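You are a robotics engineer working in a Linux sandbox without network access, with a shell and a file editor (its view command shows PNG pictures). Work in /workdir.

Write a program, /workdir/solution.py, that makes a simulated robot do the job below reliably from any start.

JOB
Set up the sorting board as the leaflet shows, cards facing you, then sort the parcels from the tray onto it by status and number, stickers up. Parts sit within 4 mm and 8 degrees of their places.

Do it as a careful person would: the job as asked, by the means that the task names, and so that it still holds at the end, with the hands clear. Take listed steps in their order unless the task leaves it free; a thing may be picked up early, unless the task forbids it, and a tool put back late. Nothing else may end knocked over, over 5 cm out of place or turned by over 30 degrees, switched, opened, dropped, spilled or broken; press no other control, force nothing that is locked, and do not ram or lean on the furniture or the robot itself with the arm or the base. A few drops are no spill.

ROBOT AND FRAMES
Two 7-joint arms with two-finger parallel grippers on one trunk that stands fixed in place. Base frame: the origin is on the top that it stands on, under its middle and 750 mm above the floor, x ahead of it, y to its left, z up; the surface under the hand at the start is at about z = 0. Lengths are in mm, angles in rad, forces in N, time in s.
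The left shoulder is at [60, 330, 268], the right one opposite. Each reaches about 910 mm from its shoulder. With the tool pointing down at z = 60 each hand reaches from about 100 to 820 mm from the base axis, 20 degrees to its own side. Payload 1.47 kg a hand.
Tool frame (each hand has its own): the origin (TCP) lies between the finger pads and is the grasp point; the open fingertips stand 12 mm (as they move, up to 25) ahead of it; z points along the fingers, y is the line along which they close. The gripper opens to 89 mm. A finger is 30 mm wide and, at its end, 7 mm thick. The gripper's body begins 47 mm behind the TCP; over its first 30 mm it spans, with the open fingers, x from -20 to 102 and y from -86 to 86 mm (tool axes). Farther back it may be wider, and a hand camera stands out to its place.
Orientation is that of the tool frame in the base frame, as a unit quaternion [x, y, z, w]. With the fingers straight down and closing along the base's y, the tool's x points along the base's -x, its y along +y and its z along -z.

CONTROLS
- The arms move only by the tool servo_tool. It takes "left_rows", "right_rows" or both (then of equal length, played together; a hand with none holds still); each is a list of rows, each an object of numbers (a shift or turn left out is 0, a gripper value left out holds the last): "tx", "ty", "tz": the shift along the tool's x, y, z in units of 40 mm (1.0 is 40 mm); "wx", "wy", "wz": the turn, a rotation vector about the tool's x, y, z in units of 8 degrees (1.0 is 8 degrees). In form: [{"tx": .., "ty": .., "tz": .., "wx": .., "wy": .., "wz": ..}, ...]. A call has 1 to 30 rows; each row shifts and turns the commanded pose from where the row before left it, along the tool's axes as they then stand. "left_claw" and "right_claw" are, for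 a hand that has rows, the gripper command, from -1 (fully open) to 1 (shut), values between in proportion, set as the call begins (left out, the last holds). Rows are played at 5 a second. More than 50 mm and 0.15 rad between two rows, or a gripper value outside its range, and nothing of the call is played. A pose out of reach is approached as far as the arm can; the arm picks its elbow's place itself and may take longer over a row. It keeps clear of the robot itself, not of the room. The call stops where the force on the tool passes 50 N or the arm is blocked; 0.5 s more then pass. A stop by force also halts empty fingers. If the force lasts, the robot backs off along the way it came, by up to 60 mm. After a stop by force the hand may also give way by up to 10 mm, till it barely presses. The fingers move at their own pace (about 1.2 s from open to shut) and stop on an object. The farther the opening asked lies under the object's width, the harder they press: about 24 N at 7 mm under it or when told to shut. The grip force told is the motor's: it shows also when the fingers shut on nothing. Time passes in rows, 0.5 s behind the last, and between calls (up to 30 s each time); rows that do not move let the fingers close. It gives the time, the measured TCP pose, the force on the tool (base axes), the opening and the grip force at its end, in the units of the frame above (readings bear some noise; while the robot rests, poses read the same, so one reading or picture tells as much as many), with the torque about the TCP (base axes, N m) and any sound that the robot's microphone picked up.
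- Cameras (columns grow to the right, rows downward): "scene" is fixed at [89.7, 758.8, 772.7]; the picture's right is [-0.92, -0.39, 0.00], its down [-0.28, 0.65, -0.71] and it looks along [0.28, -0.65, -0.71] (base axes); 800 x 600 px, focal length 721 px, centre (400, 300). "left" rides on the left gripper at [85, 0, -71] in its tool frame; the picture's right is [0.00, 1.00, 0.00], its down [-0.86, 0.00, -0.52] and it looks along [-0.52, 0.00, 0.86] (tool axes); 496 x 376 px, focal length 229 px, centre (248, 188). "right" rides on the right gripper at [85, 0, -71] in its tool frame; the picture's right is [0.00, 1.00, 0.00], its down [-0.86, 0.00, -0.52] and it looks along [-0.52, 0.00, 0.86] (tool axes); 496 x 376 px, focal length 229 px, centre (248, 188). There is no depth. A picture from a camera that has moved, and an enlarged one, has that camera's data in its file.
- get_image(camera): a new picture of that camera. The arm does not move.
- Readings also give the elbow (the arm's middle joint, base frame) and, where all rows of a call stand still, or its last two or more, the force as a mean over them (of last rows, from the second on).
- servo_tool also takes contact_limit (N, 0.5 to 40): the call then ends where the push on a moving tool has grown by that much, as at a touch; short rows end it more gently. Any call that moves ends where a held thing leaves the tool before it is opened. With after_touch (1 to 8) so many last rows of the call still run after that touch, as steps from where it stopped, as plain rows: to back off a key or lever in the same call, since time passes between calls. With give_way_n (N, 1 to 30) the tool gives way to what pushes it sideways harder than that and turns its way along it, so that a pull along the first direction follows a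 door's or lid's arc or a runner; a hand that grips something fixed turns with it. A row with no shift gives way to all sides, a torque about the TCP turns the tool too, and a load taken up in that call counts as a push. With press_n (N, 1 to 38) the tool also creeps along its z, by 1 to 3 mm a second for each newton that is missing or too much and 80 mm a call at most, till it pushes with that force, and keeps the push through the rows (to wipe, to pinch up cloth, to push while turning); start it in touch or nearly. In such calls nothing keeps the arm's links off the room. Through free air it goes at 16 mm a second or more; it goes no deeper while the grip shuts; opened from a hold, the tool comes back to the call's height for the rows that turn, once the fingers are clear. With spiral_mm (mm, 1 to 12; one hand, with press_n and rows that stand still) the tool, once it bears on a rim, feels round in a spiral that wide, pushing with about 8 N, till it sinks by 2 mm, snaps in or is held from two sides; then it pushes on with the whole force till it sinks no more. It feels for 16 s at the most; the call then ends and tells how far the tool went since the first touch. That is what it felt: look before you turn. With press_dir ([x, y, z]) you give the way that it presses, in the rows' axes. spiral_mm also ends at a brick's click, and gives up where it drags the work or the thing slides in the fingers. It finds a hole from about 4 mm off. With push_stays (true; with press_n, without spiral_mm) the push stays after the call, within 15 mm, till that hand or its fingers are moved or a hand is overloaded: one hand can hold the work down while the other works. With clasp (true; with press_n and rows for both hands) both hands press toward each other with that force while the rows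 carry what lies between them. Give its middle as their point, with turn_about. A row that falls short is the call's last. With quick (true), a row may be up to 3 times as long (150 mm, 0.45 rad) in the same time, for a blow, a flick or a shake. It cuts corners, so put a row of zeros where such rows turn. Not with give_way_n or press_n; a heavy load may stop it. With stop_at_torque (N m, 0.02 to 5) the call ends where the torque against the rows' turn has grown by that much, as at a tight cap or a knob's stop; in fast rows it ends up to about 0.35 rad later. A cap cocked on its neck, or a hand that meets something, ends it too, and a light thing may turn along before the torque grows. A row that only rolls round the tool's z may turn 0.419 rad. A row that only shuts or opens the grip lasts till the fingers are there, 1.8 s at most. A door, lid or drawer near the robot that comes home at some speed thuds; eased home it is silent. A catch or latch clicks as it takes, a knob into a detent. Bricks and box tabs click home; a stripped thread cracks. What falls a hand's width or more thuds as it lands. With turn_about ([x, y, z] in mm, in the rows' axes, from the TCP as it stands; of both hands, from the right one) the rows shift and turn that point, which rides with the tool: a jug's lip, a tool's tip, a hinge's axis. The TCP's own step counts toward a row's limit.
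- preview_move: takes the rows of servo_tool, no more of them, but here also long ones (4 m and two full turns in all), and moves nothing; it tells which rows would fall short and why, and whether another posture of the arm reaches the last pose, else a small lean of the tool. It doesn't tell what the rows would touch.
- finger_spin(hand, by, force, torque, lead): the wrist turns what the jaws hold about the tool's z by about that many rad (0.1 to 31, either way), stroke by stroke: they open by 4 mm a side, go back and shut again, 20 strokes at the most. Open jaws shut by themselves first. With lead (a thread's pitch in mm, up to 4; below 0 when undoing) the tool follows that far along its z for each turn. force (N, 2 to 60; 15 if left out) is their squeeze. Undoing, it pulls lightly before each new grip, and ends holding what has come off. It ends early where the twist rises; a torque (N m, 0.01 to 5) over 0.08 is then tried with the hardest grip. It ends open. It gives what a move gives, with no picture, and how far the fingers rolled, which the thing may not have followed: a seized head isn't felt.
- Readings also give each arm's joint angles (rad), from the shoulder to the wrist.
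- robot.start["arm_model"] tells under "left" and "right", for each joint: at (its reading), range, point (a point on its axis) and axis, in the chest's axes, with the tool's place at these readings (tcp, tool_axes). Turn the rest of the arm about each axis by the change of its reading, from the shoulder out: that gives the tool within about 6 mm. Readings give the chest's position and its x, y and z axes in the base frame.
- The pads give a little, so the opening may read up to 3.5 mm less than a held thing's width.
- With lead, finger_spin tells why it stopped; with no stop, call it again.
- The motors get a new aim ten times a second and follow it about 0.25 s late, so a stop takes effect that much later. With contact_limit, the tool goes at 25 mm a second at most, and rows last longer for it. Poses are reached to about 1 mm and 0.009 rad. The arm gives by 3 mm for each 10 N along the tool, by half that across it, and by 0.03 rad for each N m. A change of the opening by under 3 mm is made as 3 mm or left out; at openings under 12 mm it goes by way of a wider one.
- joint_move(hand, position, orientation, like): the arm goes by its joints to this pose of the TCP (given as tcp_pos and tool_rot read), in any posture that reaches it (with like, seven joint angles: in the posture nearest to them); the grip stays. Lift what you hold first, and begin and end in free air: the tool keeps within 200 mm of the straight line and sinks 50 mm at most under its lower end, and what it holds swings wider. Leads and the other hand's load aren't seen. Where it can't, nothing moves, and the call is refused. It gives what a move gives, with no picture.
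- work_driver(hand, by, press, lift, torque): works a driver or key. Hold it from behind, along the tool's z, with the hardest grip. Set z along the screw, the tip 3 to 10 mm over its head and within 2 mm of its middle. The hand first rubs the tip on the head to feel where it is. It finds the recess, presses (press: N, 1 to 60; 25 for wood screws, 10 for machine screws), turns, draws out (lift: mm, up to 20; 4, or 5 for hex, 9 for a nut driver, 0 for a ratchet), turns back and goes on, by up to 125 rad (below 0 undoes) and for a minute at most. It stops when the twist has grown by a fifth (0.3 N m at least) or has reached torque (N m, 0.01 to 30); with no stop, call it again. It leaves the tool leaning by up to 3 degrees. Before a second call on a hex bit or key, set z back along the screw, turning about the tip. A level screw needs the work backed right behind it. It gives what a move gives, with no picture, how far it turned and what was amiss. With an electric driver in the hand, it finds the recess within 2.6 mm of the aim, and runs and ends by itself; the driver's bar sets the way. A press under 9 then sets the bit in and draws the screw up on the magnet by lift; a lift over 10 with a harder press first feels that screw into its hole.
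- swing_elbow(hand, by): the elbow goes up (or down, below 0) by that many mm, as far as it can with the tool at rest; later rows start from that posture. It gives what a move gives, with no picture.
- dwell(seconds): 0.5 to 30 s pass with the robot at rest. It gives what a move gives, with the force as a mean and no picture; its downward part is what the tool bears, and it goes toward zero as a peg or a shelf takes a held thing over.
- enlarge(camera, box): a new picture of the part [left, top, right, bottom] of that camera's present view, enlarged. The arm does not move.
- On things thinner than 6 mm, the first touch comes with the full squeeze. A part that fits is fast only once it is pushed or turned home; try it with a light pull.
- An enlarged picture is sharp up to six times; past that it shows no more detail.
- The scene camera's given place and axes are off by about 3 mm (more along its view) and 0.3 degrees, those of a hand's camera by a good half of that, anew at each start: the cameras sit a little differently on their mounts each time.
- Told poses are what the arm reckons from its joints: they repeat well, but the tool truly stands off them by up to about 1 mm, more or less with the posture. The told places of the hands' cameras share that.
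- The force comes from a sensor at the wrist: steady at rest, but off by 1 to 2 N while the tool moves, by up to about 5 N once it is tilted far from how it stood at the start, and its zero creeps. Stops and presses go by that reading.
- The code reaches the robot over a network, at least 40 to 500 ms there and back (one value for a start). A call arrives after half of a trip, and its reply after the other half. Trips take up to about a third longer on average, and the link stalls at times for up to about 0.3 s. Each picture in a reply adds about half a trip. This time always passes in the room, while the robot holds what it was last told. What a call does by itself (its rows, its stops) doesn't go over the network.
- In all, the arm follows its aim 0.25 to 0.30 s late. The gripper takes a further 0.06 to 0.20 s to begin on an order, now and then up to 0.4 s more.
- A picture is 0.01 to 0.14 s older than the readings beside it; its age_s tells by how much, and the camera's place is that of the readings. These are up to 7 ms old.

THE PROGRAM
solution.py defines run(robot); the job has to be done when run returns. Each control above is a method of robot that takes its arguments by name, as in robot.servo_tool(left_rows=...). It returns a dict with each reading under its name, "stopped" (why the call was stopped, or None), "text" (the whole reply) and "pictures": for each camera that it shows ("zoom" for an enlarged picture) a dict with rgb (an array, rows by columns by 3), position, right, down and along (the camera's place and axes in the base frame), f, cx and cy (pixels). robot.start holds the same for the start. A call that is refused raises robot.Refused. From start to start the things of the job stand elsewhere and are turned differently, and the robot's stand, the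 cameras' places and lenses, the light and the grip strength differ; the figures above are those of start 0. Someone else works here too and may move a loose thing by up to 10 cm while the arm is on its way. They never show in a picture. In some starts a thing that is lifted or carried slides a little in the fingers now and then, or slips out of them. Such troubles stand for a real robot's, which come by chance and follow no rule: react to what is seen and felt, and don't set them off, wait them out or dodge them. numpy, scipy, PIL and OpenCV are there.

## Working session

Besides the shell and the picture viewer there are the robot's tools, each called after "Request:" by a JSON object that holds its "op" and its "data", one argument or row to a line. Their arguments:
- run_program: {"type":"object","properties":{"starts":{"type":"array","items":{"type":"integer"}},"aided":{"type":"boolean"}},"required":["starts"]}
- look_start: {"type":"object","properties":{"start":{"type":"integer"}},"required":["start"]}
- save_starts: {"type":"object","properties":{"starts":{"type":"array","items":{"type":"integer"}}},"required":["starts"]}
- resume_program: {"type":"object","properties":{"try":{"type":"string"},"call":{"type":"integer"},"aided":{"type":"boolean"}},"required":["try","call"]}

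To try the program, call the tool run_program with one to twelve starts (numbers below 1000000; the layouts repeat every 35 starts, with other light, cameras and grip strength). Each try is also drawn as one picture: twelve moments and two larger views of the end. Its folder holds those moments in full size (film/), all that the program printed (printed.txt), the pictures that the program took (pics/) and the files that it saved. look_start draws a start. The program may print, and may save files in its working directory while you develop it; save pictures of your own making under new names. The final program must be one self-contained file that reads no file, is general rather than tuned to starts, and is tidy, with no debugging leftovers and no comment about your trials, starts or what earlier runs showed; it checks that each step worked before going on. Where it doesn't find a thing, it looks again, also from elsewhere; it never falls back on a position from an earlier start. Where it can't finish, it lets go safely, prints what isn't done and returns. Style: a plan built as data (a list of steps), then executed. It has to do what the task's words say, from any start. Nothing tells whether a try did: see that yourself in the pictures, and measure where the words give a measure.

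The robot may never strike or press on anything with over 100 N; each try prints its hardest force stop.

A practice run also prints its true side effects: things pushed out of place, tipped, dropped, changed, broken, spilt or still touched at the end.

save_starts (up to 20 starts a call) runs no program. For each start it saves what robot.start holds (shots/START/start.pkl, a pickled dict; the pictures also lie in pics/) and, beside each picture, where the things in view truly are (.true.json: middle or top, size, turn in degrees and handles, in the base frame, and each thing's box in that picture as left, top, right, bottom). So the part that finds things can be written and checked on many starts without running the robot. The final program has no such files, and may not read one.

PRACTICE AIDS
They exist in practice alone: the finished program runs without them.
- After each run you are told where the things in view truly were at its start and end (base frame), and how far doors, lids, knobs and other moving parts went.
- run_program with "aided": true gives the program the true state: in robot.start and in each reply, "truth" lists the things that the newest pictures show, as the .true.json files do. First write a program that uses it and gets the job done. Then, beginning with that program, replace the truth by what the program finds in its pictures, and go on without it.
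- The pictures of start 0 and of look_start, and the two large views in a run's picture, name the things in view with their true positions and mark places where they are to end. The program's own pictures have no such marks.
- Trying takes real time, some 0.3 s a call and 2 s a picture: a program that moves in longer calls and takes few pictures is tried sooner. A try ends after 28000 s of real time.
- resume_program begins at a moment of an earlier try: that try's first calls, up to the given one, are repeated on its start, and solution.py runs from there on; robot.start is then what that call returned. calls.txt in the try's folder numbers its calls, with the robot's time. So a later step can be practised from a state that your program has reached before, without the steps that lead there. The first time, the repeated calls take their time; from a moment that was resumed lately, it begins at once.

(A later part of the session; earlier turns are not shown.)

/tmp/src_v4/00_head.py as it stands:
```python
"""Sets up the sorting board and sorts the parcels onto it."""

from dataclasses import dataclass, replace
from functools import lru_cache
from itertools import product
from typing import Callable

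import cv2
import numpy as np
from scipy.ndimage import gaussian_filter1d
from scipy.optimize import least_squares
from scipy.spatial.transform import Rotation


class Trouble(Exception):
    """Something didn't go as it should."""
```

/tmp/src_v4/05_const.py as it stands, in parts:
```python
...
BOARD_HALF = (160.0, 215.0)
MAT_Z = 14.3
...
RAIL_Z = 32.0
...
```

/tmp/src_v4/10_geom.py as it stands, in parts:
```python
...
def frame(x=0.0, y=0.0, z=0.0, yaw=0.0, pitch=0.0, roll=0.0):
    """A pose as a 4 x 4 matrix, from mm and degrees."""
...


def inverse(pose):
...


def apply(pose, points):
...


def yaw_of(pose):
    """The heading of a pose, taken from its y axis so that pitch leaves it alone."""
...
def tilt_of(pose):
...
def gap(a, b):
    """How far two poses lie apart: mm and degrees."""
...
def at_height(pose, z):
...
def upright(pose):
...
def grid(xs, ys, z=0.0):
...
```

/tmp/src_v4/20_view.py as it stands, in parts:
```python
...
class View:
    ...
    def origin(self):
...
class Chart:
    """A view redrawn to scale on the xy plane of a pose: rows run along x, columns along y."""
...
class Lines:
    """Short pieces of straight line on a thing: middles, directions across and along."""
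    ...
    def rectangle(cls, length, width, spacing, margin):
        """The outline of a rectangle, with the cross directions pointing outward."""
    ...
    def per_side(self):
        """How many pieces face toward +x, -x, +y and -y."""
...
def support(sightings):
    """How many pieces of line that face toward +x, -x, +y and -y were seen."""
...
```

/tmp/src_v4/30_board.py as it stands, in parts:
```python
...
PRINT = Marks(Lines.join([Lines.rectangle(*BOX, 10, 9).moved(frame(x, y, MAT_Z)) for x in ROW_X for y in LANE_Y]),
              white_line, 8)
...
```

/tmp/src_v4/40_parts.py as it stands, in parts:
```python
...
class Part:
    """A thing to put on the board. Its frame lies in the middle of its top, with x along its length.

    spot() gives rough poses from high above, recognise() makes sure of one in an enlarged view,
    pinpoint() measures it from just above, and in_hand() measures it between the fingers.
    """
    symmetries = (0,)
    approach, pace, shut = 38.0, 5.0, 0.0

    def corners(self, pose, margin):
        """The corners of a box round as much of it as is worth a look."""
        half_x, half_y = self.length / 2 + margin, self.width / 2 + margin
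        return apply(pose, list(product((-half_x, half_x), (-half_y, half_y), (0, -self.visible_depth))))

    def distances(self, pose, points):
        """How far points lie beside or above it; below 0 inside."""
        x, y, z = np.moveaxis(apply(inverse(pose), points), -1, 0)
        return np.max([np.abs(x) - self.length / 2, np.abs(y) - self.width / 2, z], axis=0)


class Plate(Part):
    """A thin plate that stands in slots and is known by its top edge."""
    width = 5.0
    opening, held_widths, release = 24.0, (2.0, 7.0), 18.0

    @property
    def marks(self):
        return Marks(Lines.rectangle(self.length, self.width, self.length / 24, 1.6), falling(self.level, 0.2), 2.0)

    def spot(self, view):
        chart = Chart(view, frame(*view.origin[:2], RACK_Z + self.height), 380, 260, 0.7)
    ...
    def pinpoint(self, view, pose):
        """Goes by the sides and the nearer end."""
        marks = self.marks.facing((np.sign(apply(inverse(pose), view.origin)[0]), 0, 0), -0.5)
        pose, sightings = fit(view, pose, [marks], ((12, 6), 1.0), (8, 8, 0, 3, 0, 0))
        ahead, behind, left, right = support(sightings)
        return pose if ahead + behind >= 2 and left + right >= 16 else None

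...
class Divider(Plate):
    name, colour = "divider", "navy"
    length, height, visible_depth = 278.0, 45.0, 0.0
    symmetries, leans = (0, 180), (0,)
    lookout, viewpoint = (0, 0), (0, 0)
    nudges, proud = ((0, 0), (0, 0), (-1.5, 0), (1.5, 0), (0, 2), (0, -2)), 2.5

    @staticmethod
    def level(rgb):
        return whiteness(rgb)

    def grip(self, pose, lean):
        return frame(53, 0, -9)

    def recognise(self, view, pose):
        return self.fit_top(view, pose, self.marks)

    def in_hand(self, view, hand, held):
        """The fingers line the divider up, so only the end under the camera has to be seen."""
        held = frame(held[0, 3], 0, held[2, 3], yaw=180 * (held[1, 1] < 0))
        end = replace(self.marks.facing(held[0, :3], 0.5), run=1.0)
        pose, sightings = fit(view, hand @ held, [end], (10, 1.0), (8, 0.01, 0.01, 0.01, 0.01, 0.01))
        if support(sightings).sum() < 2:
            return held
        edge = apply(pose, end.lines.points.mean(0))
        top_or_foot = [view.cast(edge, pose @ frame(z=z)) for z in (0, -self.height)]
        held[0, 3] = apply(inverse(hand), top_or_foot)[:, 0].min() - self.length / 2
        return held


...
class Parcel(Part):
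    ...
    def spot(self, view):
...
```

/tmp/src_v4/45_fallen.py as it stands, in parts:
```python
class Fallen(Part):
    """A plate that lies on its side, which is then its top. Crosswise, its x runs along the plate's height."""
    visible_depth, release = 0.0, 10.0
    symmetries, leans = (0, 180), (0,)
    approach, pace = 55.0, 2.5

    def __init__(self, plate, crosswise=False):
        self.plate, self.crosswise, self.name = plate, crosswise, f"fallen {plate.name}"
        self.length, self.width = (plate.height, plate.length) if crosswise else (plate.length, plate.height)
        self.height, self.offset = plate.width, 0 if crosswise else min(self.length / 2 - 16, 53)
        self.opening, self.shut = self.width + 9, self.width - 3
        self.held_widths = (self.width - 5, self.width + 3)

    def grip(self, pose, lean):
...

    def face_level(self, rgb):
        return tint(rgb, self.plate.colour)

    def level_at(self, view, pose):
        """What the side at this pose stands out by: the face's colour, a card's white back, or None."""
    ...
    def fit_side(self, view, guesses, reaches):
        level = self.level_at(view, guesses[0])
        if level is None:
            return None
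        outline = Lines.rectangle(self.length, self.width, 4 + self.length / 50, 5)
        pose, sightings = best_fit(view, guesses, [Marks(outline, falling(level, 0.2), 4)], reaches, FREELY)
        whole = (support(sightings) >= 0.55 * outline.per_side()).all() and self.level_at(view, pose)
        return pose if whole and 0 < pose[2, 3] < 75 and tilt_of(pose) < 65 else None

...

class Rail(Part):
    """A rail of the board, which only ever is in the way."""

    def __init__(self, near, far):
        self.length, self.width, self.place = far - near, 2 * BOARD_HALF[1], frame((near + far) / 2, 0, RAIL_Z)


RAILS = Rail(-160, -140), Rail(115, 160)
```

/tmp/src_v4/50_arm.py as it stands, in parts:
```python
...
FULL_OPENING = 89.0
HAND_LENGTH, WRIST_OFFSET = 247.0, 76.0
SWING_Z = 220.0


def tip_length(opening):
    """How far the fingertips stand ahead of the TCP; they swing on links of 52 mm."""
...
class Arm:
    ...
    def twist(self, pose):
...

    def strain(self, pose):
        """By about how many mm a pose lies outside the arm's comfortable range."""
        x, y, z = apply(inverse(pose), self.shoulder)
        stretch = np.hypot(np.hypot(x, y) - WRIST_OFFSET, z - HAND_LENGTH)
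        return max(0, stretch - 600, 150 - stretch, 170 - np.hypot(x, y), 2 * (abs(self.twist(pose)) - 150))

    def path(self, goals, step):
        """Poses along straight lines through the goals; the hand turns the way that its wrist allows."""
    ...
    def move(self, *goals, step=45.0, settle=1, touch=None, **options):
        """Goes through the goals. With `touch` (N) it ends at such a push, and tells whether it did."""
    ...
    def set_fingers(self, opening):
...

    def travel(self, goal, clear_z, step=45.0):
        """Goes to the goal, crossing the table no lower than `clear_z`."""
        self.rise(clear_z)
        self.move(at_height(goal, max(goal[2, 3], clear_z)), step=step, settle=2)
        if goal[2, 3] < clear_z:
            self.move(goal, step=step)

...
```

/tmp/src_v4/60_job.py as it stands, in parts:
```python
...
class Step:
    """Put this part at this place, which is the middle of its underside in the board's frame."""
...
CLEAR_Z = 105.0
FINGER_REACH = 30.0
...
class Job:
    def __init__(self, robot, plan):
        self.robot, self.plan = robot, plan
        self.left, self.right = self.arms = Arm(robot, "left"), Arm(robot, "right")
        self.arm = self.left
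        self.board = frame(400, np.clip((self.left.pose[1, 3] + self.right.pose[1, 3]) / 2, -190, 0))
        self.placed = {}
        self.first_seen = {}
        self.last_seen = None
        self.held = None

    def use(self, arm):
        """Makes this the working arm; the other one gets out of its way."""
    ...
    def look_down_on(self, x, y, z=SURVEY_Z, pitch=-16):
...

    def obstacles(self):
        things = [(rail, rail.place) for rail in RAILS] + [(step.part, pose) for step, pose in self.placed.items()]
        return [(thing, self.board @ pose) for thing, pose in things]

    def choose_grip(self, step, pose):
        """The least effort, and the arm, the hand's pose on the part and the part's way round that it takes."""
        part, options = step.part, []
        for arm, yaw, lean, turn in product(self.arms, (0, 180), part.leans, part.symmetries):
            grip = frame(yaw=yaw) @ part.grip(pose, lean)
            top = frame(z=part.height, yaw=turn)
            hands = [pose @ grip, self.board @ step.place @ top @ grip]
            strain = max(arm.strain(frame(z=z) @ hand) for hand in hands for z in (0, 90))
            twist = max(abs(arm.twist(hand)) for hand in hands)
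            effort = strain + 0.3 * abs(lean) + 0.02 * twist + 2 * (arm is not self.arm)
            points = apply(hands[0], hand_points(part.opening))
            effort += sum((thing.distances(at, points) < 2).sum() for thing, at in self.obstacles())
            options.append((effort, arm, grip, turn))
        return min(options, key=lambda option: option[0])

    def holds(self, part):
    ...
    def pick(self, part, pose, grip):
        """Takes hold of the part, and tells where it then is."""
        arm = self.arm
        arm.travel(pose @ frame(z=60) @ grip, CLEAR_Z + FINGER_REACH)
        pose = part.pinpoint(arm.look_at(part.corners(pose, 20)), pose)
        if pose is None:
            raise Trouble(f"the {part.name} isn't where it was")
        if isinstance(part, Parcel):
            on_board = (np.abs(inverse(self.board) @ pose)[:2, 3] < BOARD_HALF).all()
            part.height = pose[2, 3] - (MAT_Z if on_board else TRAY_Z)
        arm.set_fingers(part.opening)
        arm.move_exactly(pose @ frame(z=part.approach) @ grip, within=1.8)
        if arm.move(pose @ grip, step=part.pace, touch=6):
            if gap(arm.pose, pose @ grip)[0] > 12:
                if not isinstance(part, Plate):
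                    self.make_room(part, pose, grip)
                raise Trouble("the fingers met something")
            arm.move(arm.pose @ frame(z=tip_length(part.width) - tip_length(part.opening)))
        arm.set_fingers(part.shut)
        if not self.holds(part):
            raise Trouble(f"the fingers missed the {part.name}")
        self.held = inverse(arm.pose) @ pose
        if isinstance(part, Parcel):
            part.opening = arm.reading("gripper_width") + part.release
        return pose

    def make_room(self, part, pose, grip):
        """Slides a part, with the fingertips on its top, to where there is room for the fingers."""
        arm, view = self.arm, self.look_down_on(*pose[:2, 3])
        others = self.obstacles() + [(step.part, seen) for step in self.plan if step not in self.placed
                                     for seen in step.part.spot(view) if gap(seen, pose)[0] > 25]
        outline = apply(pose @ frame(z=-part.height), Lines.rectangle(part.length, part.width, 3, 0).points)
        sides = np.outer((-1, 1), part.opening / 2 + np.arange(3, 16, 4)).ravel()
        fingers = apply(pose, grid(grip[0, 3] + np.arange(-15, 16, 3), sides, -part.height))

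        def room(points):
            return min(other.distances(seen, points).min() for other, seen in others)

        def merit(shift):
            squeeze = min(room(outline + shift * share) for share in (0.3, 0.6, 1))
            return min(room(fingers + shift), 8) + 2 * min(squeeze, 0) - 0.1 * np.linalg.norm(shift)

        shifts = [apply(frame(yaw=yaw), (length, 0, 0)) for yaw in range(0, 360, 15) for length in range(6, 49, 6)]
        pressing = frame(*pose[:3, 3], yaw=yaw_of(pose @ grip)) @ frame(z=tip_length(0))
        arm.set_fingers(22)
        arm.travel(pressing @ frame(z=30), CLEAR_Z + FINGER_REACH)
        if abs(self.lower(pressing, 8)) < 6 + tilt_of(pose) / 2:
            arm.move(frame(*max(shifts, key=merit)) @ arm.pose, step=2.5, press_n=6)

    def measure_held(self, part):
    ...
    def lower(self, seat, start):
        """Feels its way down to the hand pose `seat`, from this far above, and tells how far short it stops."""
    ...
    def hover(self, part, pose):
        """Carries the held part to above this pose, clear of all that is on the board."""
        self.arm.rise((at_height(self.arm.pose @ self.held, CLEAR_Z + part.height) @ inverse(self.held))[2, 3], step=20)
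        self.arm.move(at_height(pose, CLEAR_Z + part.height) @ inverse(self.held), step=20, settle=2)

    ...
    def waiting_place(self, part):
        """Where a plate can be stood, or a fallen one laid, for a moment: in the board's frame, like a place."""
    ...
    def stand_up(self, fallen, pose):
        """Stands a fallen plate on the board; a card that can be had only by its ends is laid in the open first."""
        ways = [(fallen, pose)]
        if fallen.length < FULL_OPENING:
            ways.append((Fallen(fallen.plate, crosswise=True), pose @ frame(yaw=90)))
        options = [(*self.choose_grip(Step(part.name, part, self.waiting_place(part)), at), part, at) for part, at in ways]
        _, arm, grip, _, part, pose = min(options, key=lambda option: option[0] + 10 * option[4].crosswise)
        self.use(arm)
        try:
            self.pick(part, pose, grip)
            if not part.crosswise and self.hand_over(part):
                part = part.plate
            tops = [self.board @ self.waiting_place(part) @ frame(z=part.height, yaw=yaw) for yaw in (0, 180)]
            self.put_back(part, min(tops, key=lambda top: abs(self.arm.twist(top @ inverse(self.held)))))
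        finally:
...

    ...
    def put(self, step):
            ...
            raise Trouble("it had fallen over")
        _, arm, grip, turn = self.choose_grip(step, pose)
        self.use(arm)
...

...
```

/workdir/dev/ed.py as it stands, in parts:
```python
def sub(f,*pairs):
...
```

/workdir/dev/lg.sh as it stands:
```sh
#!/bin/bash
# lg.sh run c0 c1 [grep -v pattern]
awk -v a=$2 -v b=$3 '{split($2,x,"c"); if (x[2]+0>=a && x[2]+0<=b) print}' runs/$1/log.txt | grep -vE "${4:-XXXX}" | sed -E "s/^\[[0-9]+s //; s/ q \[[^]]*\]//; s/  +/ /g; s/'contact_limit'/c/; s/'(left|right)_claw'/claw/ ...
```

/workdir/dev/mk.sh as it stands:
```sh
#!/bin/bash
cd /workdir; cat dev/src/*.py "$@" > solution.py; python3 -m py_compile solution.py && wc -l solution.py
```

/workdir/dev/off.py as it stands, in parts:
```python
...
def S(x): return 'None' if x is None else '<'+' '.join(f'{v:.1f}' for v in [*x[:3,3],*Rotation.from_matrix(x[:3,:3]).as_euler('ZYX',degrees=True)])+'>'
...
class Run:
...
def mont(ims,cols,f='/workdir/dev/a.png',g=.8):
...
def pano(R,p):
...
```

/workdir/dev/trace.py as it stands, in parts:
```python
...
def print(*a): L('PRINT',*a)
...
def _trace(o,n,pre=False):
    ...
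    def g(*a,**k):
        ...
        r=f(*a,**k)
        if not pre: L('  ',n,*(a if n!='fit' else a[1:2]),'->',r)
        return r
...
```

```bash
cd /workdir/dev; python3 - <<'E'
from ed import sub
sub('00_head.py','from dataclasses','from collections import Counter\nfrom dataclasses')
sub('40_parts.py',
'''    approach, pace, shut = 38.0, 5.0, 0.0
''','''    approach, pace, leeway, shut = 38.0, 5.0, 12.0, 0.0
    finger_room, drag_force, overshoot = 16.0, 6.0, 0.0
''',
'ahead + behind >= 2 and left + right >= 16','ahead + behind >= 2 and min(left, right) >= 4')
sub('45_fallen.py',
'''    """A plate that lies on its side, which is then its top. Crosswise, its x runs along the plate's height."""
''','''    """A plate that lies on its side, which is then its top. Crosswise, its x runs along the plate's height.

    It is held edge to edge, and so only gently, or it would buckle.
    """
''',
'''    approach, pace = 55.0, 2.5
''','''    approach, pace, leeway = 55.0, 2.5, 5.5
    finger_room, drag_force, overshoot = 3.0, 12.0, 12.0
''',
'''    def face_level(self, rgb):''','''    @staticmethod
    def is_steep(pose):
        return abs(pose[2, 1]) > 0.22 or tilt_of(pose) > 35

    def face_level(self, rgb):''',
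'''class Rail(Part):
    """A rail of the board, which only ever is in the way."""

    def __init__(self, near, far):
        self.length, self.width, self.place = far - near, 2 * BOARD_HALF[1], frame((near + far) / 2, 0, RAIL_Z)


RAILS = Rail(-160, -140), Rail(115, 160)''',
'''class Slab(Part):
    """The body of the board or one of its rails, as something that may be in the way."""

    def __init__(self, near, far, top):
        self.length, self.width, self.place = far - near, 2 * BOARD_HALF[1], frame((near + far) / 2, 0, top)


SLABS = Slab(-160, 160, MAT_Z), Slab(-160, -140, RAIL_Z), Slab(115, 160, RAIL_Z)''')
sub('50_arm.py',
'''SWING_Z = 220.0
''','''SWING_Z = 220.0
SHOULDER_BULGE, SHOULDER_CLEARANCE = np.array([20.0, -50.0]), 145.0
''',
'''    def strain(self, pose):''','''    def crowding(self, pose):
        """By how many mm the gripper at this pose comes too close to the other arm's shoulder."""
        other = (self.shoulder[:2] * (1, self.sign) + SHOULDER_BULGE) * (1, -self.sign)
        return SHOULDER_CLEARANCE - np.linalg.norm(apply(pose, (20, 0, 80))[:2] - other)

    def strain(self, pose):''',
'''        return max(0, stretch - 600, 150 - stretch, 170 - np.hypot(x, y), 2 * (abs(self.twist(pose)) - 150))
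''','''        cramp = max(150 - stretch, 170 - np.hypot(x, y), self.crowding(pose))
        return max(0, stretch - 600, cramp, 2 * (abs(self.twist(pose)) - 150))
''',
'''    def travel(self, goal, clear_z, step=45.0):''','''    def cross(self, goal, step):
        """Goes to the goal, by a bend forward if the straight way leads close by the other shoulder."""
        closest = max(self.path([goal], 20), key=self.crowding)
        bends = self.crowding(closest) > -10 and gap(self.pose, goal)[0] > 20
        self.move(*[frame(50) @ closest] * int(bends), goal, step=step, settle=2)

    def travel(self, goal, clear_z, step=45.0):''',
'self.move(at_height(goal, max(goal[2, 3], clear_z)), step=step, settle=2)','self.cross(at_height(goal, max(goal[2, 3], clear_z)), step)')
sub('60_job.py',
'''        self.first_seen = {}
''','''        self.grips_tried = Counter()
        self.first_seen = {}
''',
'[(rail, rail.place) for rail in RAILS]','[(slab, slab.place) for slab in SLABS]',
'''        """The least effort, and the arm, the hand's pose on the part and the part's way round that it takes."""
''','''        """The least effort, and the arm, the hand's pose on the part and the part's way round that it takes.

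        A grip that has failed again and again counts as more effort, so that another gets its turn.
        """
''',
'''            options.append((effort, arm, grip, turn))
        return min(options, key=lambda option: option[0])
''','''            way = step, arm, yaw, lean
            options.append((way, (effort + 5 * (self.grips_tried[way] // 2), arm, grip, turn)))
        way, choice = min(options, key=lambda option: option[1][0])
        self.grips_tried[way] += 1
        return choice
''',
'if gap(arm.pose, pose @ grip)[0] > 12:','if gap(arm.pose, pose @ grip)[0] > part.leeway:',
'''        """Slides a part, with the fingertips on its top, to where there is room for the fingers."""
        arm, view = self.arm, self.look_down_on(*pose[:2, 3])
        others = self.obstacles() + [(step.part, seen) for step in self.plan if step not in self.placed
                                     for seen in step.part.spot(view) if gap(seen, pose)[0] > 25]
        outline = apply(pose @ frame(z=-part.height), Lines.rectangle(part.length, part.width, 3, 0).points)
        sides = np.outer((-1, 1), part.opening / 2 + np.arange(3, 16, 4)).ravel()
        fingers = apply(pose, grid(grip[0, 3] + np.arange(-15, 16, 3), sides, -part.height))

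        def room(points):
            return min(other.distances(seen, points).min() for other, seen in others)

        def merit(shift):
            squeeze = min(room(outline + shift * share) for share in (0.3, 0.6, 1))
            return min(room(fingers + shift), 8) + 2 * min(squeeze, 0) - 0.1 * np.linalg.norm(shift)

        shifts = [apply(frame(yaw=yaw), (length, 0, 0)) for yaw in range(0, 360, 15) for length in range(6, 49, 6)]
        pressing = frame(*pose[:3, 3], yaw=yaw_of(pose @ grip)) @ frame(z=tip_length(0))
        arm.set_fingers(22)
        arm.travel(pressing @ frame(z=30), CLEAR_Z + FINGER_REACH)
        if abs(self.lower(pressing, 8)) < 6 + tilt_of(pose) / 2:
            arm.move(frame(*max(shifts, key=merit)) @ arm.pose, step=2.5, press_n=6)
''','''        """Slides a part, with the fingertips on its top, to where it lies flat and the fingers have room."""
        arm, view = self.arm, self.look_down_on(*pose[:2, 3])
        others = self.obstacles() + [(step.part, seen) for step in self.plan if step not in self.placed
                                     for seen in step.part.spot(view) if gap(seen, pose)[0] > 25]
        shift = part.way_out(pose, grip, others)
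        beyond = shift * (1 + part.overshoot / np.linalg.norm(shift))
        pressing = frame(*pose[:3, 3], yaw=yaw_of(pose @ grip)) @ frame(z=tip_length(0))
        arm.set_fingers(22)
        arm.travel(pressing @ frame(z=50), CLEAR_Z + FINGER_REACH)
        if abs(self.lower(pressing, 8)) < 6 + tilt_of(pose) / 2:
            arm.move(frame(*beyond) @ arm.pose, frame(*shift) @ arm.pose, step=2.5, press_n=part.drag_force)
''',
'self.arm.move(at_height(pose, CLEAR_Z + part.height) @ inverse(self.held), step=20, settle=2)','self.arm.cross(at_height(pose, CLEAR_Z + part.height) @ inverse(self.held), step=20)',
'''        ways = [(fallen, pose)]
        if fallen.length < FULL_OPENING:
            ways.append((Fallen(fallen.plate, crosswise=True), pose @ frame(yaw=90)))
        options = [(*self.choose_grip(Step(part.name, part, self.waiting_place(part)), at), part, at) for part, at in ways]
        _, arm, grip, _, part, pose = min(options, key=lambda option: option[0] + 10 * option[4].crosswise)
        self.use(arm)
        try:
            self.pick(part, pose, grip)
''','''        options = []
        for part, at in ((fallen, pose), (Fallen(fallen.plate, crosswise=True), pose @ frame(yaw=90))):
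            if part.opening <= FULL_OPENING:
                effort, arm, grip, _ = self.choose_grip(Step(part.name, part, self.waiting_place(part)), at)
                options.append((effort + 10 * part.crosswise + 30 * part.is_steep(at), arm, grip, part, at))
        _, arm, grip, part, pose = min(options, key=lambda option: option[0])
        self.use(arm)
        try:
            if part.is_steep(pose):
                self.make_room(part, pose, grip)
                raise Trouble(f"the {part.name} leant on something")
            self.pick(part, pose, grip)
''')
sub('40_parts.py',
'''

class Plate(Part):''','''
    def way_out(self, pose, grip, others):
        """The short shift that best gets it off what it leans on and gives the fingers room among the others."""
        rim = Lines.rectangle(self.length, self.width, 3, 0).points
        floor = at_height(upright(pose), apply(pose, rim - (0, 0, self.height))[:, 2].min())
        sides = np.outer((-1, 1), self.opening / 2 + np.array([0, 4, 7])).ravel()
        outline, fingers = apply(floor, rim), apply(floor, grid(grip[0, 3] + np.arange(-15, 16, 3), sides))

        def room(points, enough):
            return min([enough] + [other.distances(at, points).min() for other, at in others
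                                   if at[2, 3] > floor[2, 3] + 4])

        def merit(shift):
            squeeze = min(room(outline + shift * share, 0) for share in (0.3, 0.6, 1))
            downhill = min(shift @ pose[:3, 2], 6)
            return room(fingers + shift, self.finger_room) + 2 * squeeze + downhill - 0.1 * np.linalg.norm(shift)

        return max((apply(frame(yaw=yaw), (length, 0, 0)) for yaw in range(0, 360, 15) for length in range(6, 49, 6)),
                   key=merit)


class Plate(Part):''')
E
cd ..; cat > dev/r.py <<'E'
def _pre(self): self.last_seen=np.array([330.,-231.])
RES=dict(mounts=[(-1.3,-.3,1.3,.1,0,.3),(1,.8,1.4,-.1,-.1,0)],board=(371.1,1.7,0,-1.1),arm=1,placed=[0,1],do=[2],pre=_pre)
ATTEMPTS=4
E
dev/mk.sh dev/trace.py dev/res.py dev/r.py
```

```text
1402 solution.py
```

Request:
{"op": "resume_program", "data": {
  "try": "027_start117",
  "call": 118
}}

```text
start 117: the program ran to its end; ended at 272 s after 77 calls; force stops 0; side effects: none; picture: runs/031_start117/film.png
truly, at the start (base frame, mm): sorting board middle [371.0, 2.0, 16.0], turned -91.0 degrees; short divider middle [315.0, -279.0, 31.0], turned -89.0 degrees; short divider middle [316.0, -313.0, 31.0], turned -89.0 degrees; short divider middle [316.0, -347.0, 31.0], turned -89.0 degrees; short divider middle [317.0, -381.0, 31.0], turned -89.0 degrees; short divider middle [317.0, -415.0, 31.0], turned -89.0 degrees; lane card middle [522.0, -388.0, 43.0], turned -89.0 degrees; lane card middle [482.0, -300.0, 43.0], turned -89.0 degrees; lane card middle [520.0, -300.0, 43.0], turned -89.0 degrees; lane card middle [484.0, -388.0, 43.0], turned -89.0 degrees; small parcel middle [461.0, 293.0, 25.0], turned -91.0 degrees; small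 parcel middle [249.0, 449.0, 22.0], turned -86.0 degrees; small parcel middle [249.0, 293.0, 28.0], turned -91.0 degrees; small parcel middle [476.0, 374.0, 25.0], turned -80.0 degrees; small parcel middle [461.0, 527.0, 21.0], turned -93.0 degrees; small parcel middle [355.0, 449.0, 27.0], turned -88.0 degrees
truly, at the end (base frame, mm): sorting board middle [371.0, 2.0, 16.0], turned -91.0 degrees; short divider middle [361.0, 202.0, 37.0], turned -91.0 degrees; short divider middle [361.0, 102.0, 37.0], turned -91.0 degrees; short divider middle [325.0, -232.0, 10.0], turned 90.0 degrees; short divider middle [358.0, 3.0, 37.0], turned -91.0 degrees; short divider middle [318.0, -418.0, 31.0], turned -88.0 degrees; lane card middle [522.0, -388.0, 43.0], turned -88.0 degrees; lane card middle [481.0, -301.0, 43.0], turned -88.0 degrees; lane card middle [519.0, -300.0, 43.0], turned -88.0 degrees; lane card middle [484.0, -389.0, 43.0], turned -88.0 degrees; small parcel middle [461.0, 293.0, 25.0], turned -91.0 degrees; small parcel middle [249.0, 449.0, 22.0], turned -86.0 degrees; small parcel middle [249.0, 293.0, 28.0], turned -91.0 degrees; small parcel middle [476.0, 374.0, 25.0], turned -80.0 degrees; small parcel middle [461.0, 527.0, 21.0], turned -93.0 degrees; small parcel middle [355.0, 449.0, 27.0], turned -88.0 degrees
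```

```bash
cd /workdir; W=150 dev/lg.sh 031_start117 8 52 "TRUTH| fit|\. j " | head -60
```

```text
c11 p8] bfit <324.9 -230.6 25 1.4 0 0> -> <322.7 -231.3 11.4 1.6 -0.6 19.8> [ 4 4 27 29] [ 4 4 27 29]
c11 p8] find divider -> (fallen divider, <322.7 -231.3 11.4 1.6 -0.6 19.8>)
c11 p8] >> stand_up fallen divider <322.7 -231.3 11.4 1.6 -0.6 19.8>
c11 p8] choose_grip fallen divider <322.7 -231.3 11.4 1.6 -0.6 19.8> -> (0.80, right, <53 0 15.1 0 0 0>, 0)
c11 p8] >> make_room fallen divider <322.7 -231.3 11.4 1.6 -0.6 19.8> <53 0 15.1 0 0 0>
c15 p10] . s r 1 {claw: 0.51} <260.8 -231.2 387.8 0 -15.9 -0.1> F [0.1 0.3 0.5] w 22.00 0
c16 p10] . s r 8 <323.3 -230.9 135.8 1.7 -0.1 0> F [0.3 0. 0.4] w 22.00 0
c17 p10] . s r 3 <322 -231.5 85.2 1.7 -0.1 0> F [0.3 0.2 0.5] w 22.00 0
c18 p10] . s r 10 {c: 6} <323.3 -231.5 43.5 1.7 -0.1 0> F [0. 0.1 0.4] w 22.00 0
c19 p10] . s r 12 {c: 4} <323.4 -231.4 43.5 1.7 -0.1 0> F [-0.4 -0.2 1.1] w 22.00 0 stopped in row 2 TOUCH
c19 p10] lower <322.7 -231.3 35.4 1.8 0 0> 8 -> 8.11
c20 p10] . s r 28 {'press_n': 12} <314.2 -274.7 32.8 1.7 0.1 -0.3> F [-0.2 -5.6 11.1] w 22.80 3
c21 p10] . s r 1 {claw: 0.26} <313.2 -274.9 33 1.7 0.1 -0.3> F [ 0.3 -0.2 0.2] w 32.80 0
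c22 p10] . s r 6 <312.4 -273.7 131.5 1.7 -0.2 0.1> F [-0.1 0. 0. ] w 32.80 0
c23 p10] . s r 1 {claw: -1} <312.7 -273.5 131.5 2.1 0 0.2> F [0.1 0. 0.3] w 88.80 0
c23 p10] PRINT divider 3: the fallen divider leant on something
c23 p10] >> put divider 3
c24 p10] . s r 2 <313 -273.6 220 2.2 -0.2 0.1> F [0.1 0.1 0.3] w 88.80 0
c27 p12] bfit <371.7 1.3 0 -1.2 0 0> -> <371.1 1.7 -0.1 -1.2 0 0> [60 46 72 72] [61 48 84 78]
c28 p13] inspect divider 3 False board <371.1 1.7 0 -1.2 0 0> sticker 
c32 p16] bfit <325.9 -234.4 25 0.3 0 0> -> <323.1 -234.9 12.3 0.3 -1.7 21.6> [ 4 3 27 28] [ 4 3 27 28]
c32 p16] find divider -> (fallen divider, <323.1 -234.9 12.3 0.3 -1.7 21.6>)
c32 p16] >> stand_up fallen divider <323.1 -234.9 12.3 0.3 -1.7 21.6>
c32 p16] choose_grip fallen divider <323.1 -234.9 12.3 0.3 -1.7 21.6> -> (0.80, right, <53 0 15.1 0 0 0>, 0)
c32 p16] >> make_room fallen divider <323.1 -234.9 12.3 0.3 -1.7 21.6> <53 0 15.1 0 0 0>
c36 p18] . s r 1 {claw: 0.51} <261 -235 388.1 -0.1 -16.1 0.1> F [0.2 0.1 0.4] w 21.50 0
c37 p18] . s r 8 <322.1 -235.9 134.8 1.1 -0.1 0> F [0.2 0.2 0.4] w 21.50 0
c38 p18] . s r 3 <322.9 -234.9 86.9 1.1 0.1 -0.1> F [0.1 0.3 0.4] w 21.50 0
c39 p18] . s r 10 {c: 6} <323.3 -234.2 44.4 0.5 0.1 -0.1> F [0.4 0.1 0.5] w 21.50 0
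c40 p18] . s r 12 {c: 4} <323.4 -234.3 42.6 0.5 0.1 -0.1> F [0. 0. 1.4] w 21.50 0 stopped in row 3 TOUCH
c40 p18] lower <323.1 -234.9 36.4 0.9 0 0> 8 -> 6.24
c41 p18] . s r 18 {'press_n': 12} <317.9 -254.6 32.6 0.1 0.1 -0.7> F [-2.6 -6.9 13.3] w 23.20 3
c42 p18] . s r 1 {claw: 0.25} <317.6 -256.1 33.8 -0.1 0.1 -0.9> F [-0.2 -1.2 1.8] w 32.80 0
c43 p18] . s r 6 <317.9 -253.8 131.1 0.7 0.1 0> F [0.2 0.3 0.4] w 32.80 0
c44 p18] . s r 1 {claw: -1} <317.9 -253.7 130.9 0.7 0.2 0> F [0.4 0.2 0.5] w 88.80 0
c44 p18] PRINT divider 3: the fallen divider leant on something
c44 p18] >> put divider 3
c45 p18] . s r 2 <318 -254.1 220.4 0.7 0 0> F [0.1 0.1 0.7] w 88.80 0
c48 p20] bfit <371.1 1.7 0 -1.2 0 0> -> <371.3 2 0.3 -1.1 0 0.1> [60 45 72 72] [61 46 81 80]
c49 p21] inspect divider 3 False board <371.3 2 0 -1.1 0 0> sticker 
```

```bash
cd /workdir/dev; python3 - <<'E'
from ed import sub
sub('45_fallen.py','3.0, 12.0, 12.0','3.0, 28.0, 12.0')
sub('60_job.py',
'''        others = self.obstacles() + [(step.part, seen) for step in self.plan if step not in self.placed
                                     for seen in step.part.spot(view) if gap(seen, pose)[0] > 25]
''','''        column = at_height(upright(pose), CLEAR_Z)
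        others = self.obstacles() + [(step.part, seen) for step in self.plan if step not in self.placed
                                     for seen in step.part.spot(view) if part.distances(column, seen[:3, 3]) > 8]
''',
'arm.move(frame(*beyond) @ arm.pose, frame(*shift) @ arm.pose, step=2.5, press_n=part.drag_force)',
'arm.move(*[frame(*by) @ arm.pose for by in (0 * shift,) * 4 + (beyond, shift)], step=2.5, press_n=part.drag_force)')
E
cd ..; dev/mk.sh dev/trace.py dev/res.py dev/r.py
```

```text
1403 solution.py
```

Request:
{"op": "resume_program", "data": {
  "try": "027_start117",
  "call": 118
}}

```text
start 117: the program ran to its end; ended at 252 s after 68 calls; force stops 0; side effects: none; picture: runs/032_start117/film.png
truly, at the start (base frame, mm): sorting board middle [371.0, 2.0, 16.0], turned -91.0 degrees; short divider middle [315.0, -279.0, 31.0], turned -89.0 degrees; short divider middle [316.0, -313.0, 31.0], turned -89.0 degrees; short divider middle [316.0, -347.0, 31.0], turned -89.0 degrees; short divider middle [317.0, -381.0, 31.0], turned -89.0 degrees; short divider middle [317.0, -415.0, 31.0], turned -89.0 degrees; lane card middle [522.0, -388.0, 43.0], turned -89.0 degrees; lane card middle [482.0, -300.0, 43.0], turned -89.0 degrees; lane card middle [520.0, -300.0, 43.0], turned -89.0 degrees; lane card middle [484.0, -388.0, 43.0], turned -89.0 degrees; small parcel middle [461.0, 293.0, 25.0], turned -91.0 degrees; small parcel middle [249.0, 449.0, 22.0], turned -86.0 degrees; small parcel middle [249.0, 293.0, 28.0], turned -91.0 degrees; small parcel middle [476.0, 374.0, 25.0], turned -80.0 degrees; small parcel middle [461.0, 527.0, 21.0], turned -93.0 degrees; small parcel middle [355.0, 449.0, 27.0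], turned -88.0 degrees
truly, at the end (base frame, mm): sorting board middle [371.0, 2.0, 16.0], turned -91.0 degrees; short divider middle [361.0, 202.0, 37.0], turned -91.0 degrees; short divider middle [361.0, 102.0, 37.0], turned -91.0 degrees; short divider middle [324.0, -230.0, 11.0], turned 89.0 degrees; short divider middle [358.0, 2.0, 37.0], turned -91.0 degrees; short divider middle [329.0, -449.0, 31.0], turned -85.0 degrees; lane card middle [531.0, -405.0, 43.0], turned -85.0 degrees; lane card middle [485.0, -321.0, 43.0], turned -85.0 degrees; lane card middle [523.0, -318.0, 43.0], turned -85.0 degrees; lane card middle [493.0, -409.0, 43.0], turned -85.0 degrees; small parcel middle [461.0, 293.0, 25.0], turned -91.0 degrees; small parcel middle [249.0, 449.0, 22.0], turned -86.0 degrees; small parcel middle [249.0, 293.0, 28.0], turned -91.0 degrees; small parcel middle [476.0, 374.0, 25.0], turned -80.0 degrees; small parcel middle [461.0, 527.0, 21.0], turned -93.0 degrees; small parcel middle [355.0, 449.0, 27.0], turned -88.0 degrees
```

```bash
cd /workdir; W=150 dev/lg.sh 032_start117 8 200 "TRUTH|fit|\. j " | grep -E "find|press|lower|PRINT|pick|inspect"| head -40
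```

```text
c11 p8] find divider -> (fallen divider, <322.7 -231.3 11.4 1.5 -0.4 20>)
c19 p10] lower <322.7 -231.3 35.4 1.7 0 0> 8 -> 7.81
c20 p10] . s r 30 {'press_n': 28} <330.1 -268.8 24.4 1.5 -0.9 -0.7> F [-0.3 -6.1 29.6] w 23.20 4
c23 p10] PRINT divider 3: the fallen divider leant on something
c28 p13] inspect divider 3 False board <371.2 1.6 0 -1.2 0 0> sticker 
c45 p27] find divider -> (divider, <325.6 -414.8 52.9 5.2 0 0>)
c52 p28] pick divider <325.6 -414.8 52.9 5.2 0 0> <53 0 -9 0 0 0> -> <326.2 -415 52.9 5.2 0 0>
c60 p30] lower <411 0.8 50.3 -1.1 0 0> 23 -> -0.57
c68 p33] inspect divider 3 True <-0.7 0.4 -0.7 0.1 0 0> board <371.5 1.7 0 -1.2 0 0> sticker 
```

```bash
cd /workdir; W=150 dev/lg.sh 032_start117 28 40 "TRUTH" | head -20; cd dev; cat > /tmp/t.py <<'E'
import sys; sys.path.insert(0,'/workdir/dev')
from off import *
R=Run('032_start117'); v=pano(R,14); F=Fallen(Divider())
chart = Chart(v, frame(*v.origin[:2], 25), 380, 260, 1.0)
lv=F.face_level(chart.rgb)
print([S(p) for p in F.spot(v)],[S(p) for p in Divider().spot(v)])
mont([chart.rgb[::-1,::-1][200:700],np.repeat(lv[::-1,::-1,None],3,2)[200:700]*4],2)
E
python3 /tmp/t.py
```

```text
c28 p13] fit <358.4 1.9 59.3 -1.2 0 0> -> (<366.6 1.7 60.1 -1.2 0 0>, ([1 0 0 0]))
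c28 p13] inspect divider 3 False board <371.2 1.6 0 -1.2 0 0> sticker 
c29 p13] . j r 0 <347.4 -231.2 388 0 -16.1 0> F [ 0.5 -0.1 0.5] w 88.50 0
c32 p16] bfit <326.6 -230.6 25 1.9 0 0> -> <323.6 -231 11.9 1.7 -1.3 22.6> [ 4 1 28 29] [ 4 1 28 29]
c33 p17] fit <335.5 -413.7 53 5.3 0 0> -> (<333.2 -388.5 115.6 5.2 0 0>, ([ 3 0 18 18]))
c34 p18] fit <338.1 -447.7 53 5.3 0 0> -> (<332.7 -463.4 23 5.2 0 0>, ([ 3 1 0 24]))
c35 p18] . j r 0 <347.7 -158.9 388 -0.1 -16.1 0> F [0.2 0.1 0.7] w 88.50 0
c38 p21] bfit <326.9 -228.5 25 1.5 0 0> -> <323.9 -231 12.7 1.8 -1.4 21.5> [ 4 2 28 29] [ 4 2 28 29]
c39 p22] bfit <375.8 -227.2 25 1.4 0 0> -> <361.2 -224.2 52.7 1.8 -1.9 29.1> [ 0 0 23 24] [ 0 0 23 24]
c40 p22] . j r 0 <347.4 -318.9 388.2 0.1 -16.1 0.3> F [0.2 0. 0.3] w 88.50 0
['<326.6 -230.6 25.0 1.9 0.0 0.0>'] ['<335.5 -413.7 53.0 5.3 0.0 0.0>', '<338.1 -447.7 53.0 5.3 0.0 0.0>']
```

View /workdir/dev/a.png

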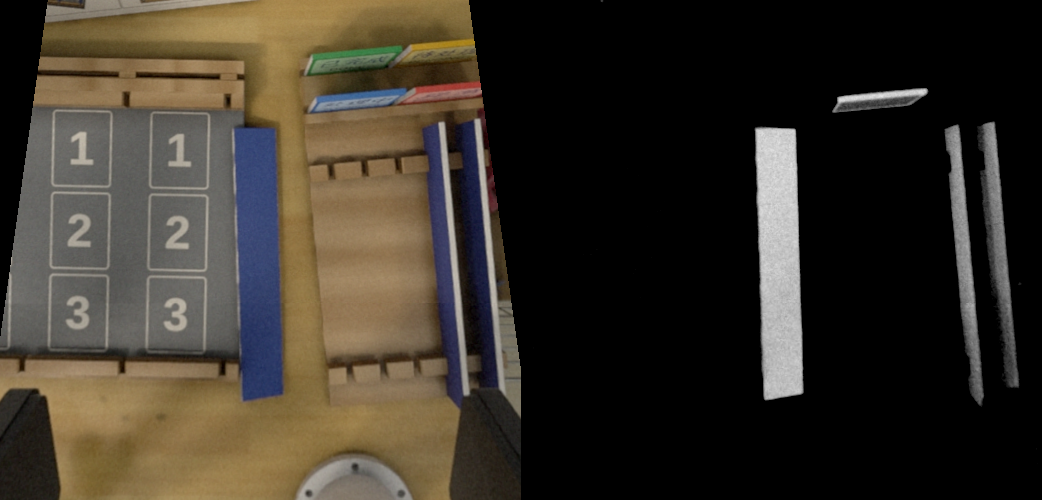

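```bash
cd /workdir/dev; python3 - <<'E'
from ed import sub
sub('45_fallen.py','abs(pose[2, 1]) > 0.22','abs(pose[2, 1]) > 0.45',
'''        whole = (support(sightings) >= 0.55 * outline.per_side()).all() and self.level_at(view, pose)
''','''        shares = support(sightings) / outline.per_side()
        whole = shares.min() >= 0.25 and shares.mean() > 0.65 and self.level_at(view, pose)
''')
sub('60_job.py',
'''    def obstacles(self):
        things = [(slab, slab.place) for slab in SLABS] + [(step.part, pose) for step, pose in self.placed.items()]
        return [(thing, self.board @ pose) for thing, pose in things]

    def choose_grip(self, step, pose):''','''    def obstacles(self):
        """The board and what is on it, each with its pose."""
        things = [(slab, slab.place) for slab in SLABS] + [(step.part, pose) for step, pose in self.placed.items()]
        return [(thing, self.board @ pose) for thing, pose in things]

    def obstacles_around(self, part, pose):
        """The same, and the loose parts that are to be seen beside this one."""
        view, column = self.look_down_on(*pose[:2, 3]), at_height(upright(pose), CLEAR_Z)
        return self.obstacles() + [(step.part, seen) for step in self.plan if step not in self.placed
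                                   for seen in step.part.spot(view) if part.distances(column, seen[:3, 3]) > 8]

    def choose_grip(self, step, pose, obstacles):''',
'for thing, at in self.obstacles())','for thing, at in obstacles)',
'''        arm, view = self.arm, self.look_down_on(*pose[:2, 3])
        column = at_height(upright(pose), CLEAR_Z)
        others = self.obstacles() + [(step.part, seen) for step in self.plan if step not in self.placed
                                     for seen in step.part.spot(view) if part.distances(column, seen[:3, 3]) > 8]
        shift = part.way_out(pose, grip, others)
        beyond = shift * (1 + part.overshoot / np.linalg.norm(shift))
''','''        arm, shift = self.arm, part.way_out(pose, grip, self.obstacles_around(part, pose))
        shares = 0, 0, 0, 0, 1 + part.overshoot / np.linalg.norm(shift), 1
''',
'[frame(*by) @ arm.pose for by in (0 * shift,) * 4 + (beyond, shift)]','[frame(*share * shift) @ arm.pose for share in shares]',
'''        options = []
        for part, at in''','''        options, obstacles = [], self.obstacles_around(fallen, pose)
        for part, at in''',
'self.waiting_place(part)), at)','self.waiting_place(part)), at, obstacles)',
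'''        _, arm, grip, part, pose = min(options, key=lambda option: option[0])''','''        effort, arm, grip, part, pose = min(options, key=lambda option: option[0])''',
'''            if part.is_steep(pose):
''','''            if effort > 30:
''',
'''raise Trouble(f"the {part.name} leant on something")''','''raise Trouble(f"the {part.name} lay where it couldn't be gripped")''',
'self.choose_grip(step, pose)','self.choose_grip(step, pose, self.obstacles())')
E
cd ..; dev/mk.sh dev/trace.py dev/res.py dev/r.py
```

```text
1407 solution.py
```

Request:
{"op": "resume_program", "data": {
  "try": "027_start117",
  "call": 118
}}

```text
start 117: the program ran to its end; ended at 176 s after 14 calls; force stops 0; side effects: none; picture: runs/033_start117/film.png
truly, at the start (base frame, mm): sorting board middle [371.0, 2.0, 16.0], turned -91.0 degrees; short divider middle [315.0, -279.0, 31.0], turned -89.0 degrees; short divider middle [316.0, -313.0, 31.0], turned -89.0 degrees; short divider middle [316.0, -347.0, 31.0], turned -89.0 degrees; short divider middle [317.0, -381.0, 31.0], turned -89.0 degrees; short divider middle [317.0, -415.0, 31.0], turned -89.0 degrees; lane card middle [522.0, -388.0, 43.0], turned -89.0 degrees; lane card middle [482.0, -300.0, 43.0], turned -89.0 degrees; lane card middle [520.0, -300.0, 43.0], turned -89.0 degrees; lane card middle [484.0, -388.0, 43.0], turned -89.0 degrees; small parcel middle [461.0, 293.0, 25.0], turned -91.0 degrees; small parcel middle [249.0, 449.0, 22.0], turned -86.0 degrees; small parcel middle [249.0, 293.0, 28.0], turned -91.0 degrees; small parcel middle [476.0, 374.0, 25.0], turned -80.0 degrees; small parcel middle [461.0, 527.0, 21.0], turned -93.0 degrees; small parcel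 middle [355.0, 449.0, 27.0], turned -88.0 degrees
truly, at the end (base frame, mm): sorting board middle [371.0, 2.0, 16.0], turned -91.0 degrees; short divider middle [361.0, 202.0, 37.0], turned -91.0 degrees; short divider middle [361.0, 102.0, 37.0], turned -91.0 degrees; short divider middle [323.0, -230.0, 11.0], turned 89.0 degrees; short divider middle [317.0, -381.0, 31.0], turned -89.0 degrees; short divider middle [317.0, -415.0, 31.0], turned -89.0 degrees; lane card middle [522.0, -388.0, 43.0], turned -89.0 degrees; lane card middle [482.0, -300.0, 43.0], turned -89.0 degrees; lane card middle [520.0, -300.0, 43.0], turned -89.0 degrees; lane card middle [484.0, -388.0, 43.0], turned -89.0 degrees; small parcel middle [461.0, 293.0, 25.0], turned -91.0 degrees; small parcel middle [249.0, 449.0, 22.0], turned -86.0 degrees; small parcel middle [249.0, 293.0, 28.0], turned -91.0 degrees; small parcel middle [476.0, 374.0, 25.0], turned -80.0 degrees; small parcel middle [461.0, 527.0, 21.0], turned -93.0 degrees; small parcel middle [355.0, 449.0, 27.0], turned -88.0 degrees
                                                 ~^^^
  File "solution.py", line 1330, in S
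    if isinstance(x,(list,tuple)): return '('+', '.join(S(v) for v in x)+')'
                                              ~~~~~~~~~^^^^^^^^^^^^^^^^^
  File "solution.py", line 1330, in <genexpr>
    if isinstance(x,(list,tuple)): return '('+', '.join(S(v) for v in x)+')'
                                                        ~^^^
  File "solution.py", line 1327, in S
    if isinstance(x,Part): return x.name
                                  ^^^^^^
AttributeError: 'Slab' object has no attribute 'name'
```

```bash
cd /workdir; W=150 dev/lg.sh 033_start117 8 200 "TRUTH|fit|\. j " | grep -E "find|press|lower|PRINT|pick|inspect|choose|CRASH"| head -40
cat > dev/r.py <<'E'
def _pre(self): self.last_seen=np.array([331.,-191.])
RES=dict(mounts=[(-1,-.3,-.7,0,0,-.1),(.6,-1.3,3.5,0,0,0)],board=(349.3,52.7,0,.1),arm=1,placed=[],do=[0],pre=_pre)
ATTEMPTS=4
E
dev/mk.sh dev/trace.py dev/res.py dev/r.py
```

```text
c11 p8] find divider -> (fallen divider, <322.9 -231.2 11.5 1.5 -0.3 20.1>)
c14 p10] CRASH Traceback (most recent call last):
1407 solution.py
```

Request:
{"op": "resume_program", "data": {
  "try": "027_start115",
  "call": 64
}}

```text
start 115: the program ran to its end; ended at 123 s after 14 calls; force stops 0; side effects: none; picture: runs/034_start115/film.png
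truly, at the start (base frame, mm): sorting board middle [349.0, 52.0, 16.0], turned -90.0 degrees; short divider middle [337.0, -218.0, 31.0], turned -92.0 degrees; short divider middle [336.0, -252.0, 31.0], turned -92.0 degrees; short divider middle [334.0, -286.0, 31.0], turned -92.0 degrees; short divider middle [333.0, -320.0, 31.0], turned -92.0 degrees; short divider middle [332.0, -354.0, 31.0], turned -92.0 degrees; lane card middle [537.0, -338.0, 43.0], turned -92.0 degrees; lane card middle [503.0, -249.0, 43.0], turned -92.0 degrees; lane card middle [541.0, -250.0, 43.0], turned -92.0 degrees; lane card middle [499.0, -337.0, 43.0], turned -92.0 degrees; small parcel middle [461.0, 343.0, 25.0], turned -91.0 degrees; small parcel middle [249.0, 499.0, 22.0], turned -86.0 degrees; small parcel middle [249.0, 343.0, 28.0], turned -91.0 degrees; small parcel middle [461.0, 421.0, 25.0], turned -94.0 degrees; small parcel middle [461.0, 577.0, 21.0], turned -93.0 degrees; small parcel middle [355.0, 499.0, 27.0], turned -88.0 degrees
truly, at the end (base frame, mm): sorting board middle [349.0, 52.0, 16.0], turned -90.0 degrees; short divider middle [331.0, -191.0, 30.0], turned -81.0 degrees; short divider middle [336.0, -252.0, 31.0], turned -92.0 degrees; short divider middle [334.0, -286.0, 31.0], turned -92.0 degrees; short divider middle [333.0, -320.0, 31.0], turned -92.0 degrees; short divider middle [332.0, -354.0, 31.0], turned -92.0 degrees; lane card middle [537.0, -338.0, 43.0], turned -92.0 degrees; lane card middle [503.0, -249.0, 43.0], turned -92.0 degrees; lane card middle [541.0, -250.0, 43.0], turned -92.0 degrees; lane card middle [499.0, -337.0, 43.0], turned -92.0 degrees; small parcel middle [461.0, 343.0, 25.0], turned -91.0 degrees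; small parcel middle [249.0, 499.0, 22.0], turned -86.0 degrees; small parcel middle [249.0, 343.0, 28.0], turned -91.0 degrees; small parcel middle [461.0, 421.0, 25.0], turned -94.0 degrees; small parcel middle [461.0, 577.0, 21.0], turned -93.0 degrees; small parcel middle [355.0, 499.0, 27.0], turned -88.0 degrees
                                                 ~^^^
  File "solution.py", line 1330, in S
    if isinstance(x,(list,tuple)): return '('+', '.join(S(v) for v in x)+')'
                                              ~~~~~~~~~^^^^^^^^^^^^^^^^^
  File "solution.py", line 1330, in <genexpr>
    if isinstance(x,(list,tuple)): return '('+', '.join(S(v) for v in x)+')'
                                                        ~^^^
  File "solution.py", line 1327, in S
    if isinstance(x,Part): return x.name
                                  ^^^^^^
AttributeError: 'Slab' object has no attribute 'name'
```

```bash
cd /workdir; W=150 dev/lg.sh 034_start115 0 200 "TRUTH|fit|\. j " | grep -E "find|press|lower|PRINT|pick|inspect|choose|CRASH"| head -40
```

```text
c7 p5] inspect divider 1 False board <349 52.9 0 0.1 0 0> sticker 
c11 p8] find divider -> (fallen divider, <331.1 -191.7 29.8 5.4 3.6 44.3>)
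c14 p10] CRASH Traceback (most recent call last):
 effort, arm, grip, _ = self.choose_grip(Step(part.name, part, self.waiting_place(part)), at, obstacles)
```

```bash
cd /workdir; python3 - <<'E'
s=open('dev/trace.py').read()
s=s.replace("*(a if n!='fit' else a[1:2])","*(a[:3] if n=='choose_grip' else a)")
open('dev/trace.py','w').write(s)
E
dev/mk.sh dev/trace.py dev/res.py dev/r.py
cat > dev/sm.sh <<'E'
#!/bin/bash
# short summary of a run's log
W=${W:-150} /workdir/dev/lg.sh $1 ${2:-0} ${3:-9999} "TRUTH|fit|\. j " | grep -E "find|press|lower|PRINT|pick|inspect|choose|CRASH|DROP|stopped in row [0-9]+ \(" | sed -E 's/ board <.*//; s/(choose_grip|pick|lower)([^<]*) <.*->/\1\2 ->/'
E
chmod +x dev/sm.sh
```

```text
1407 solution.py
```

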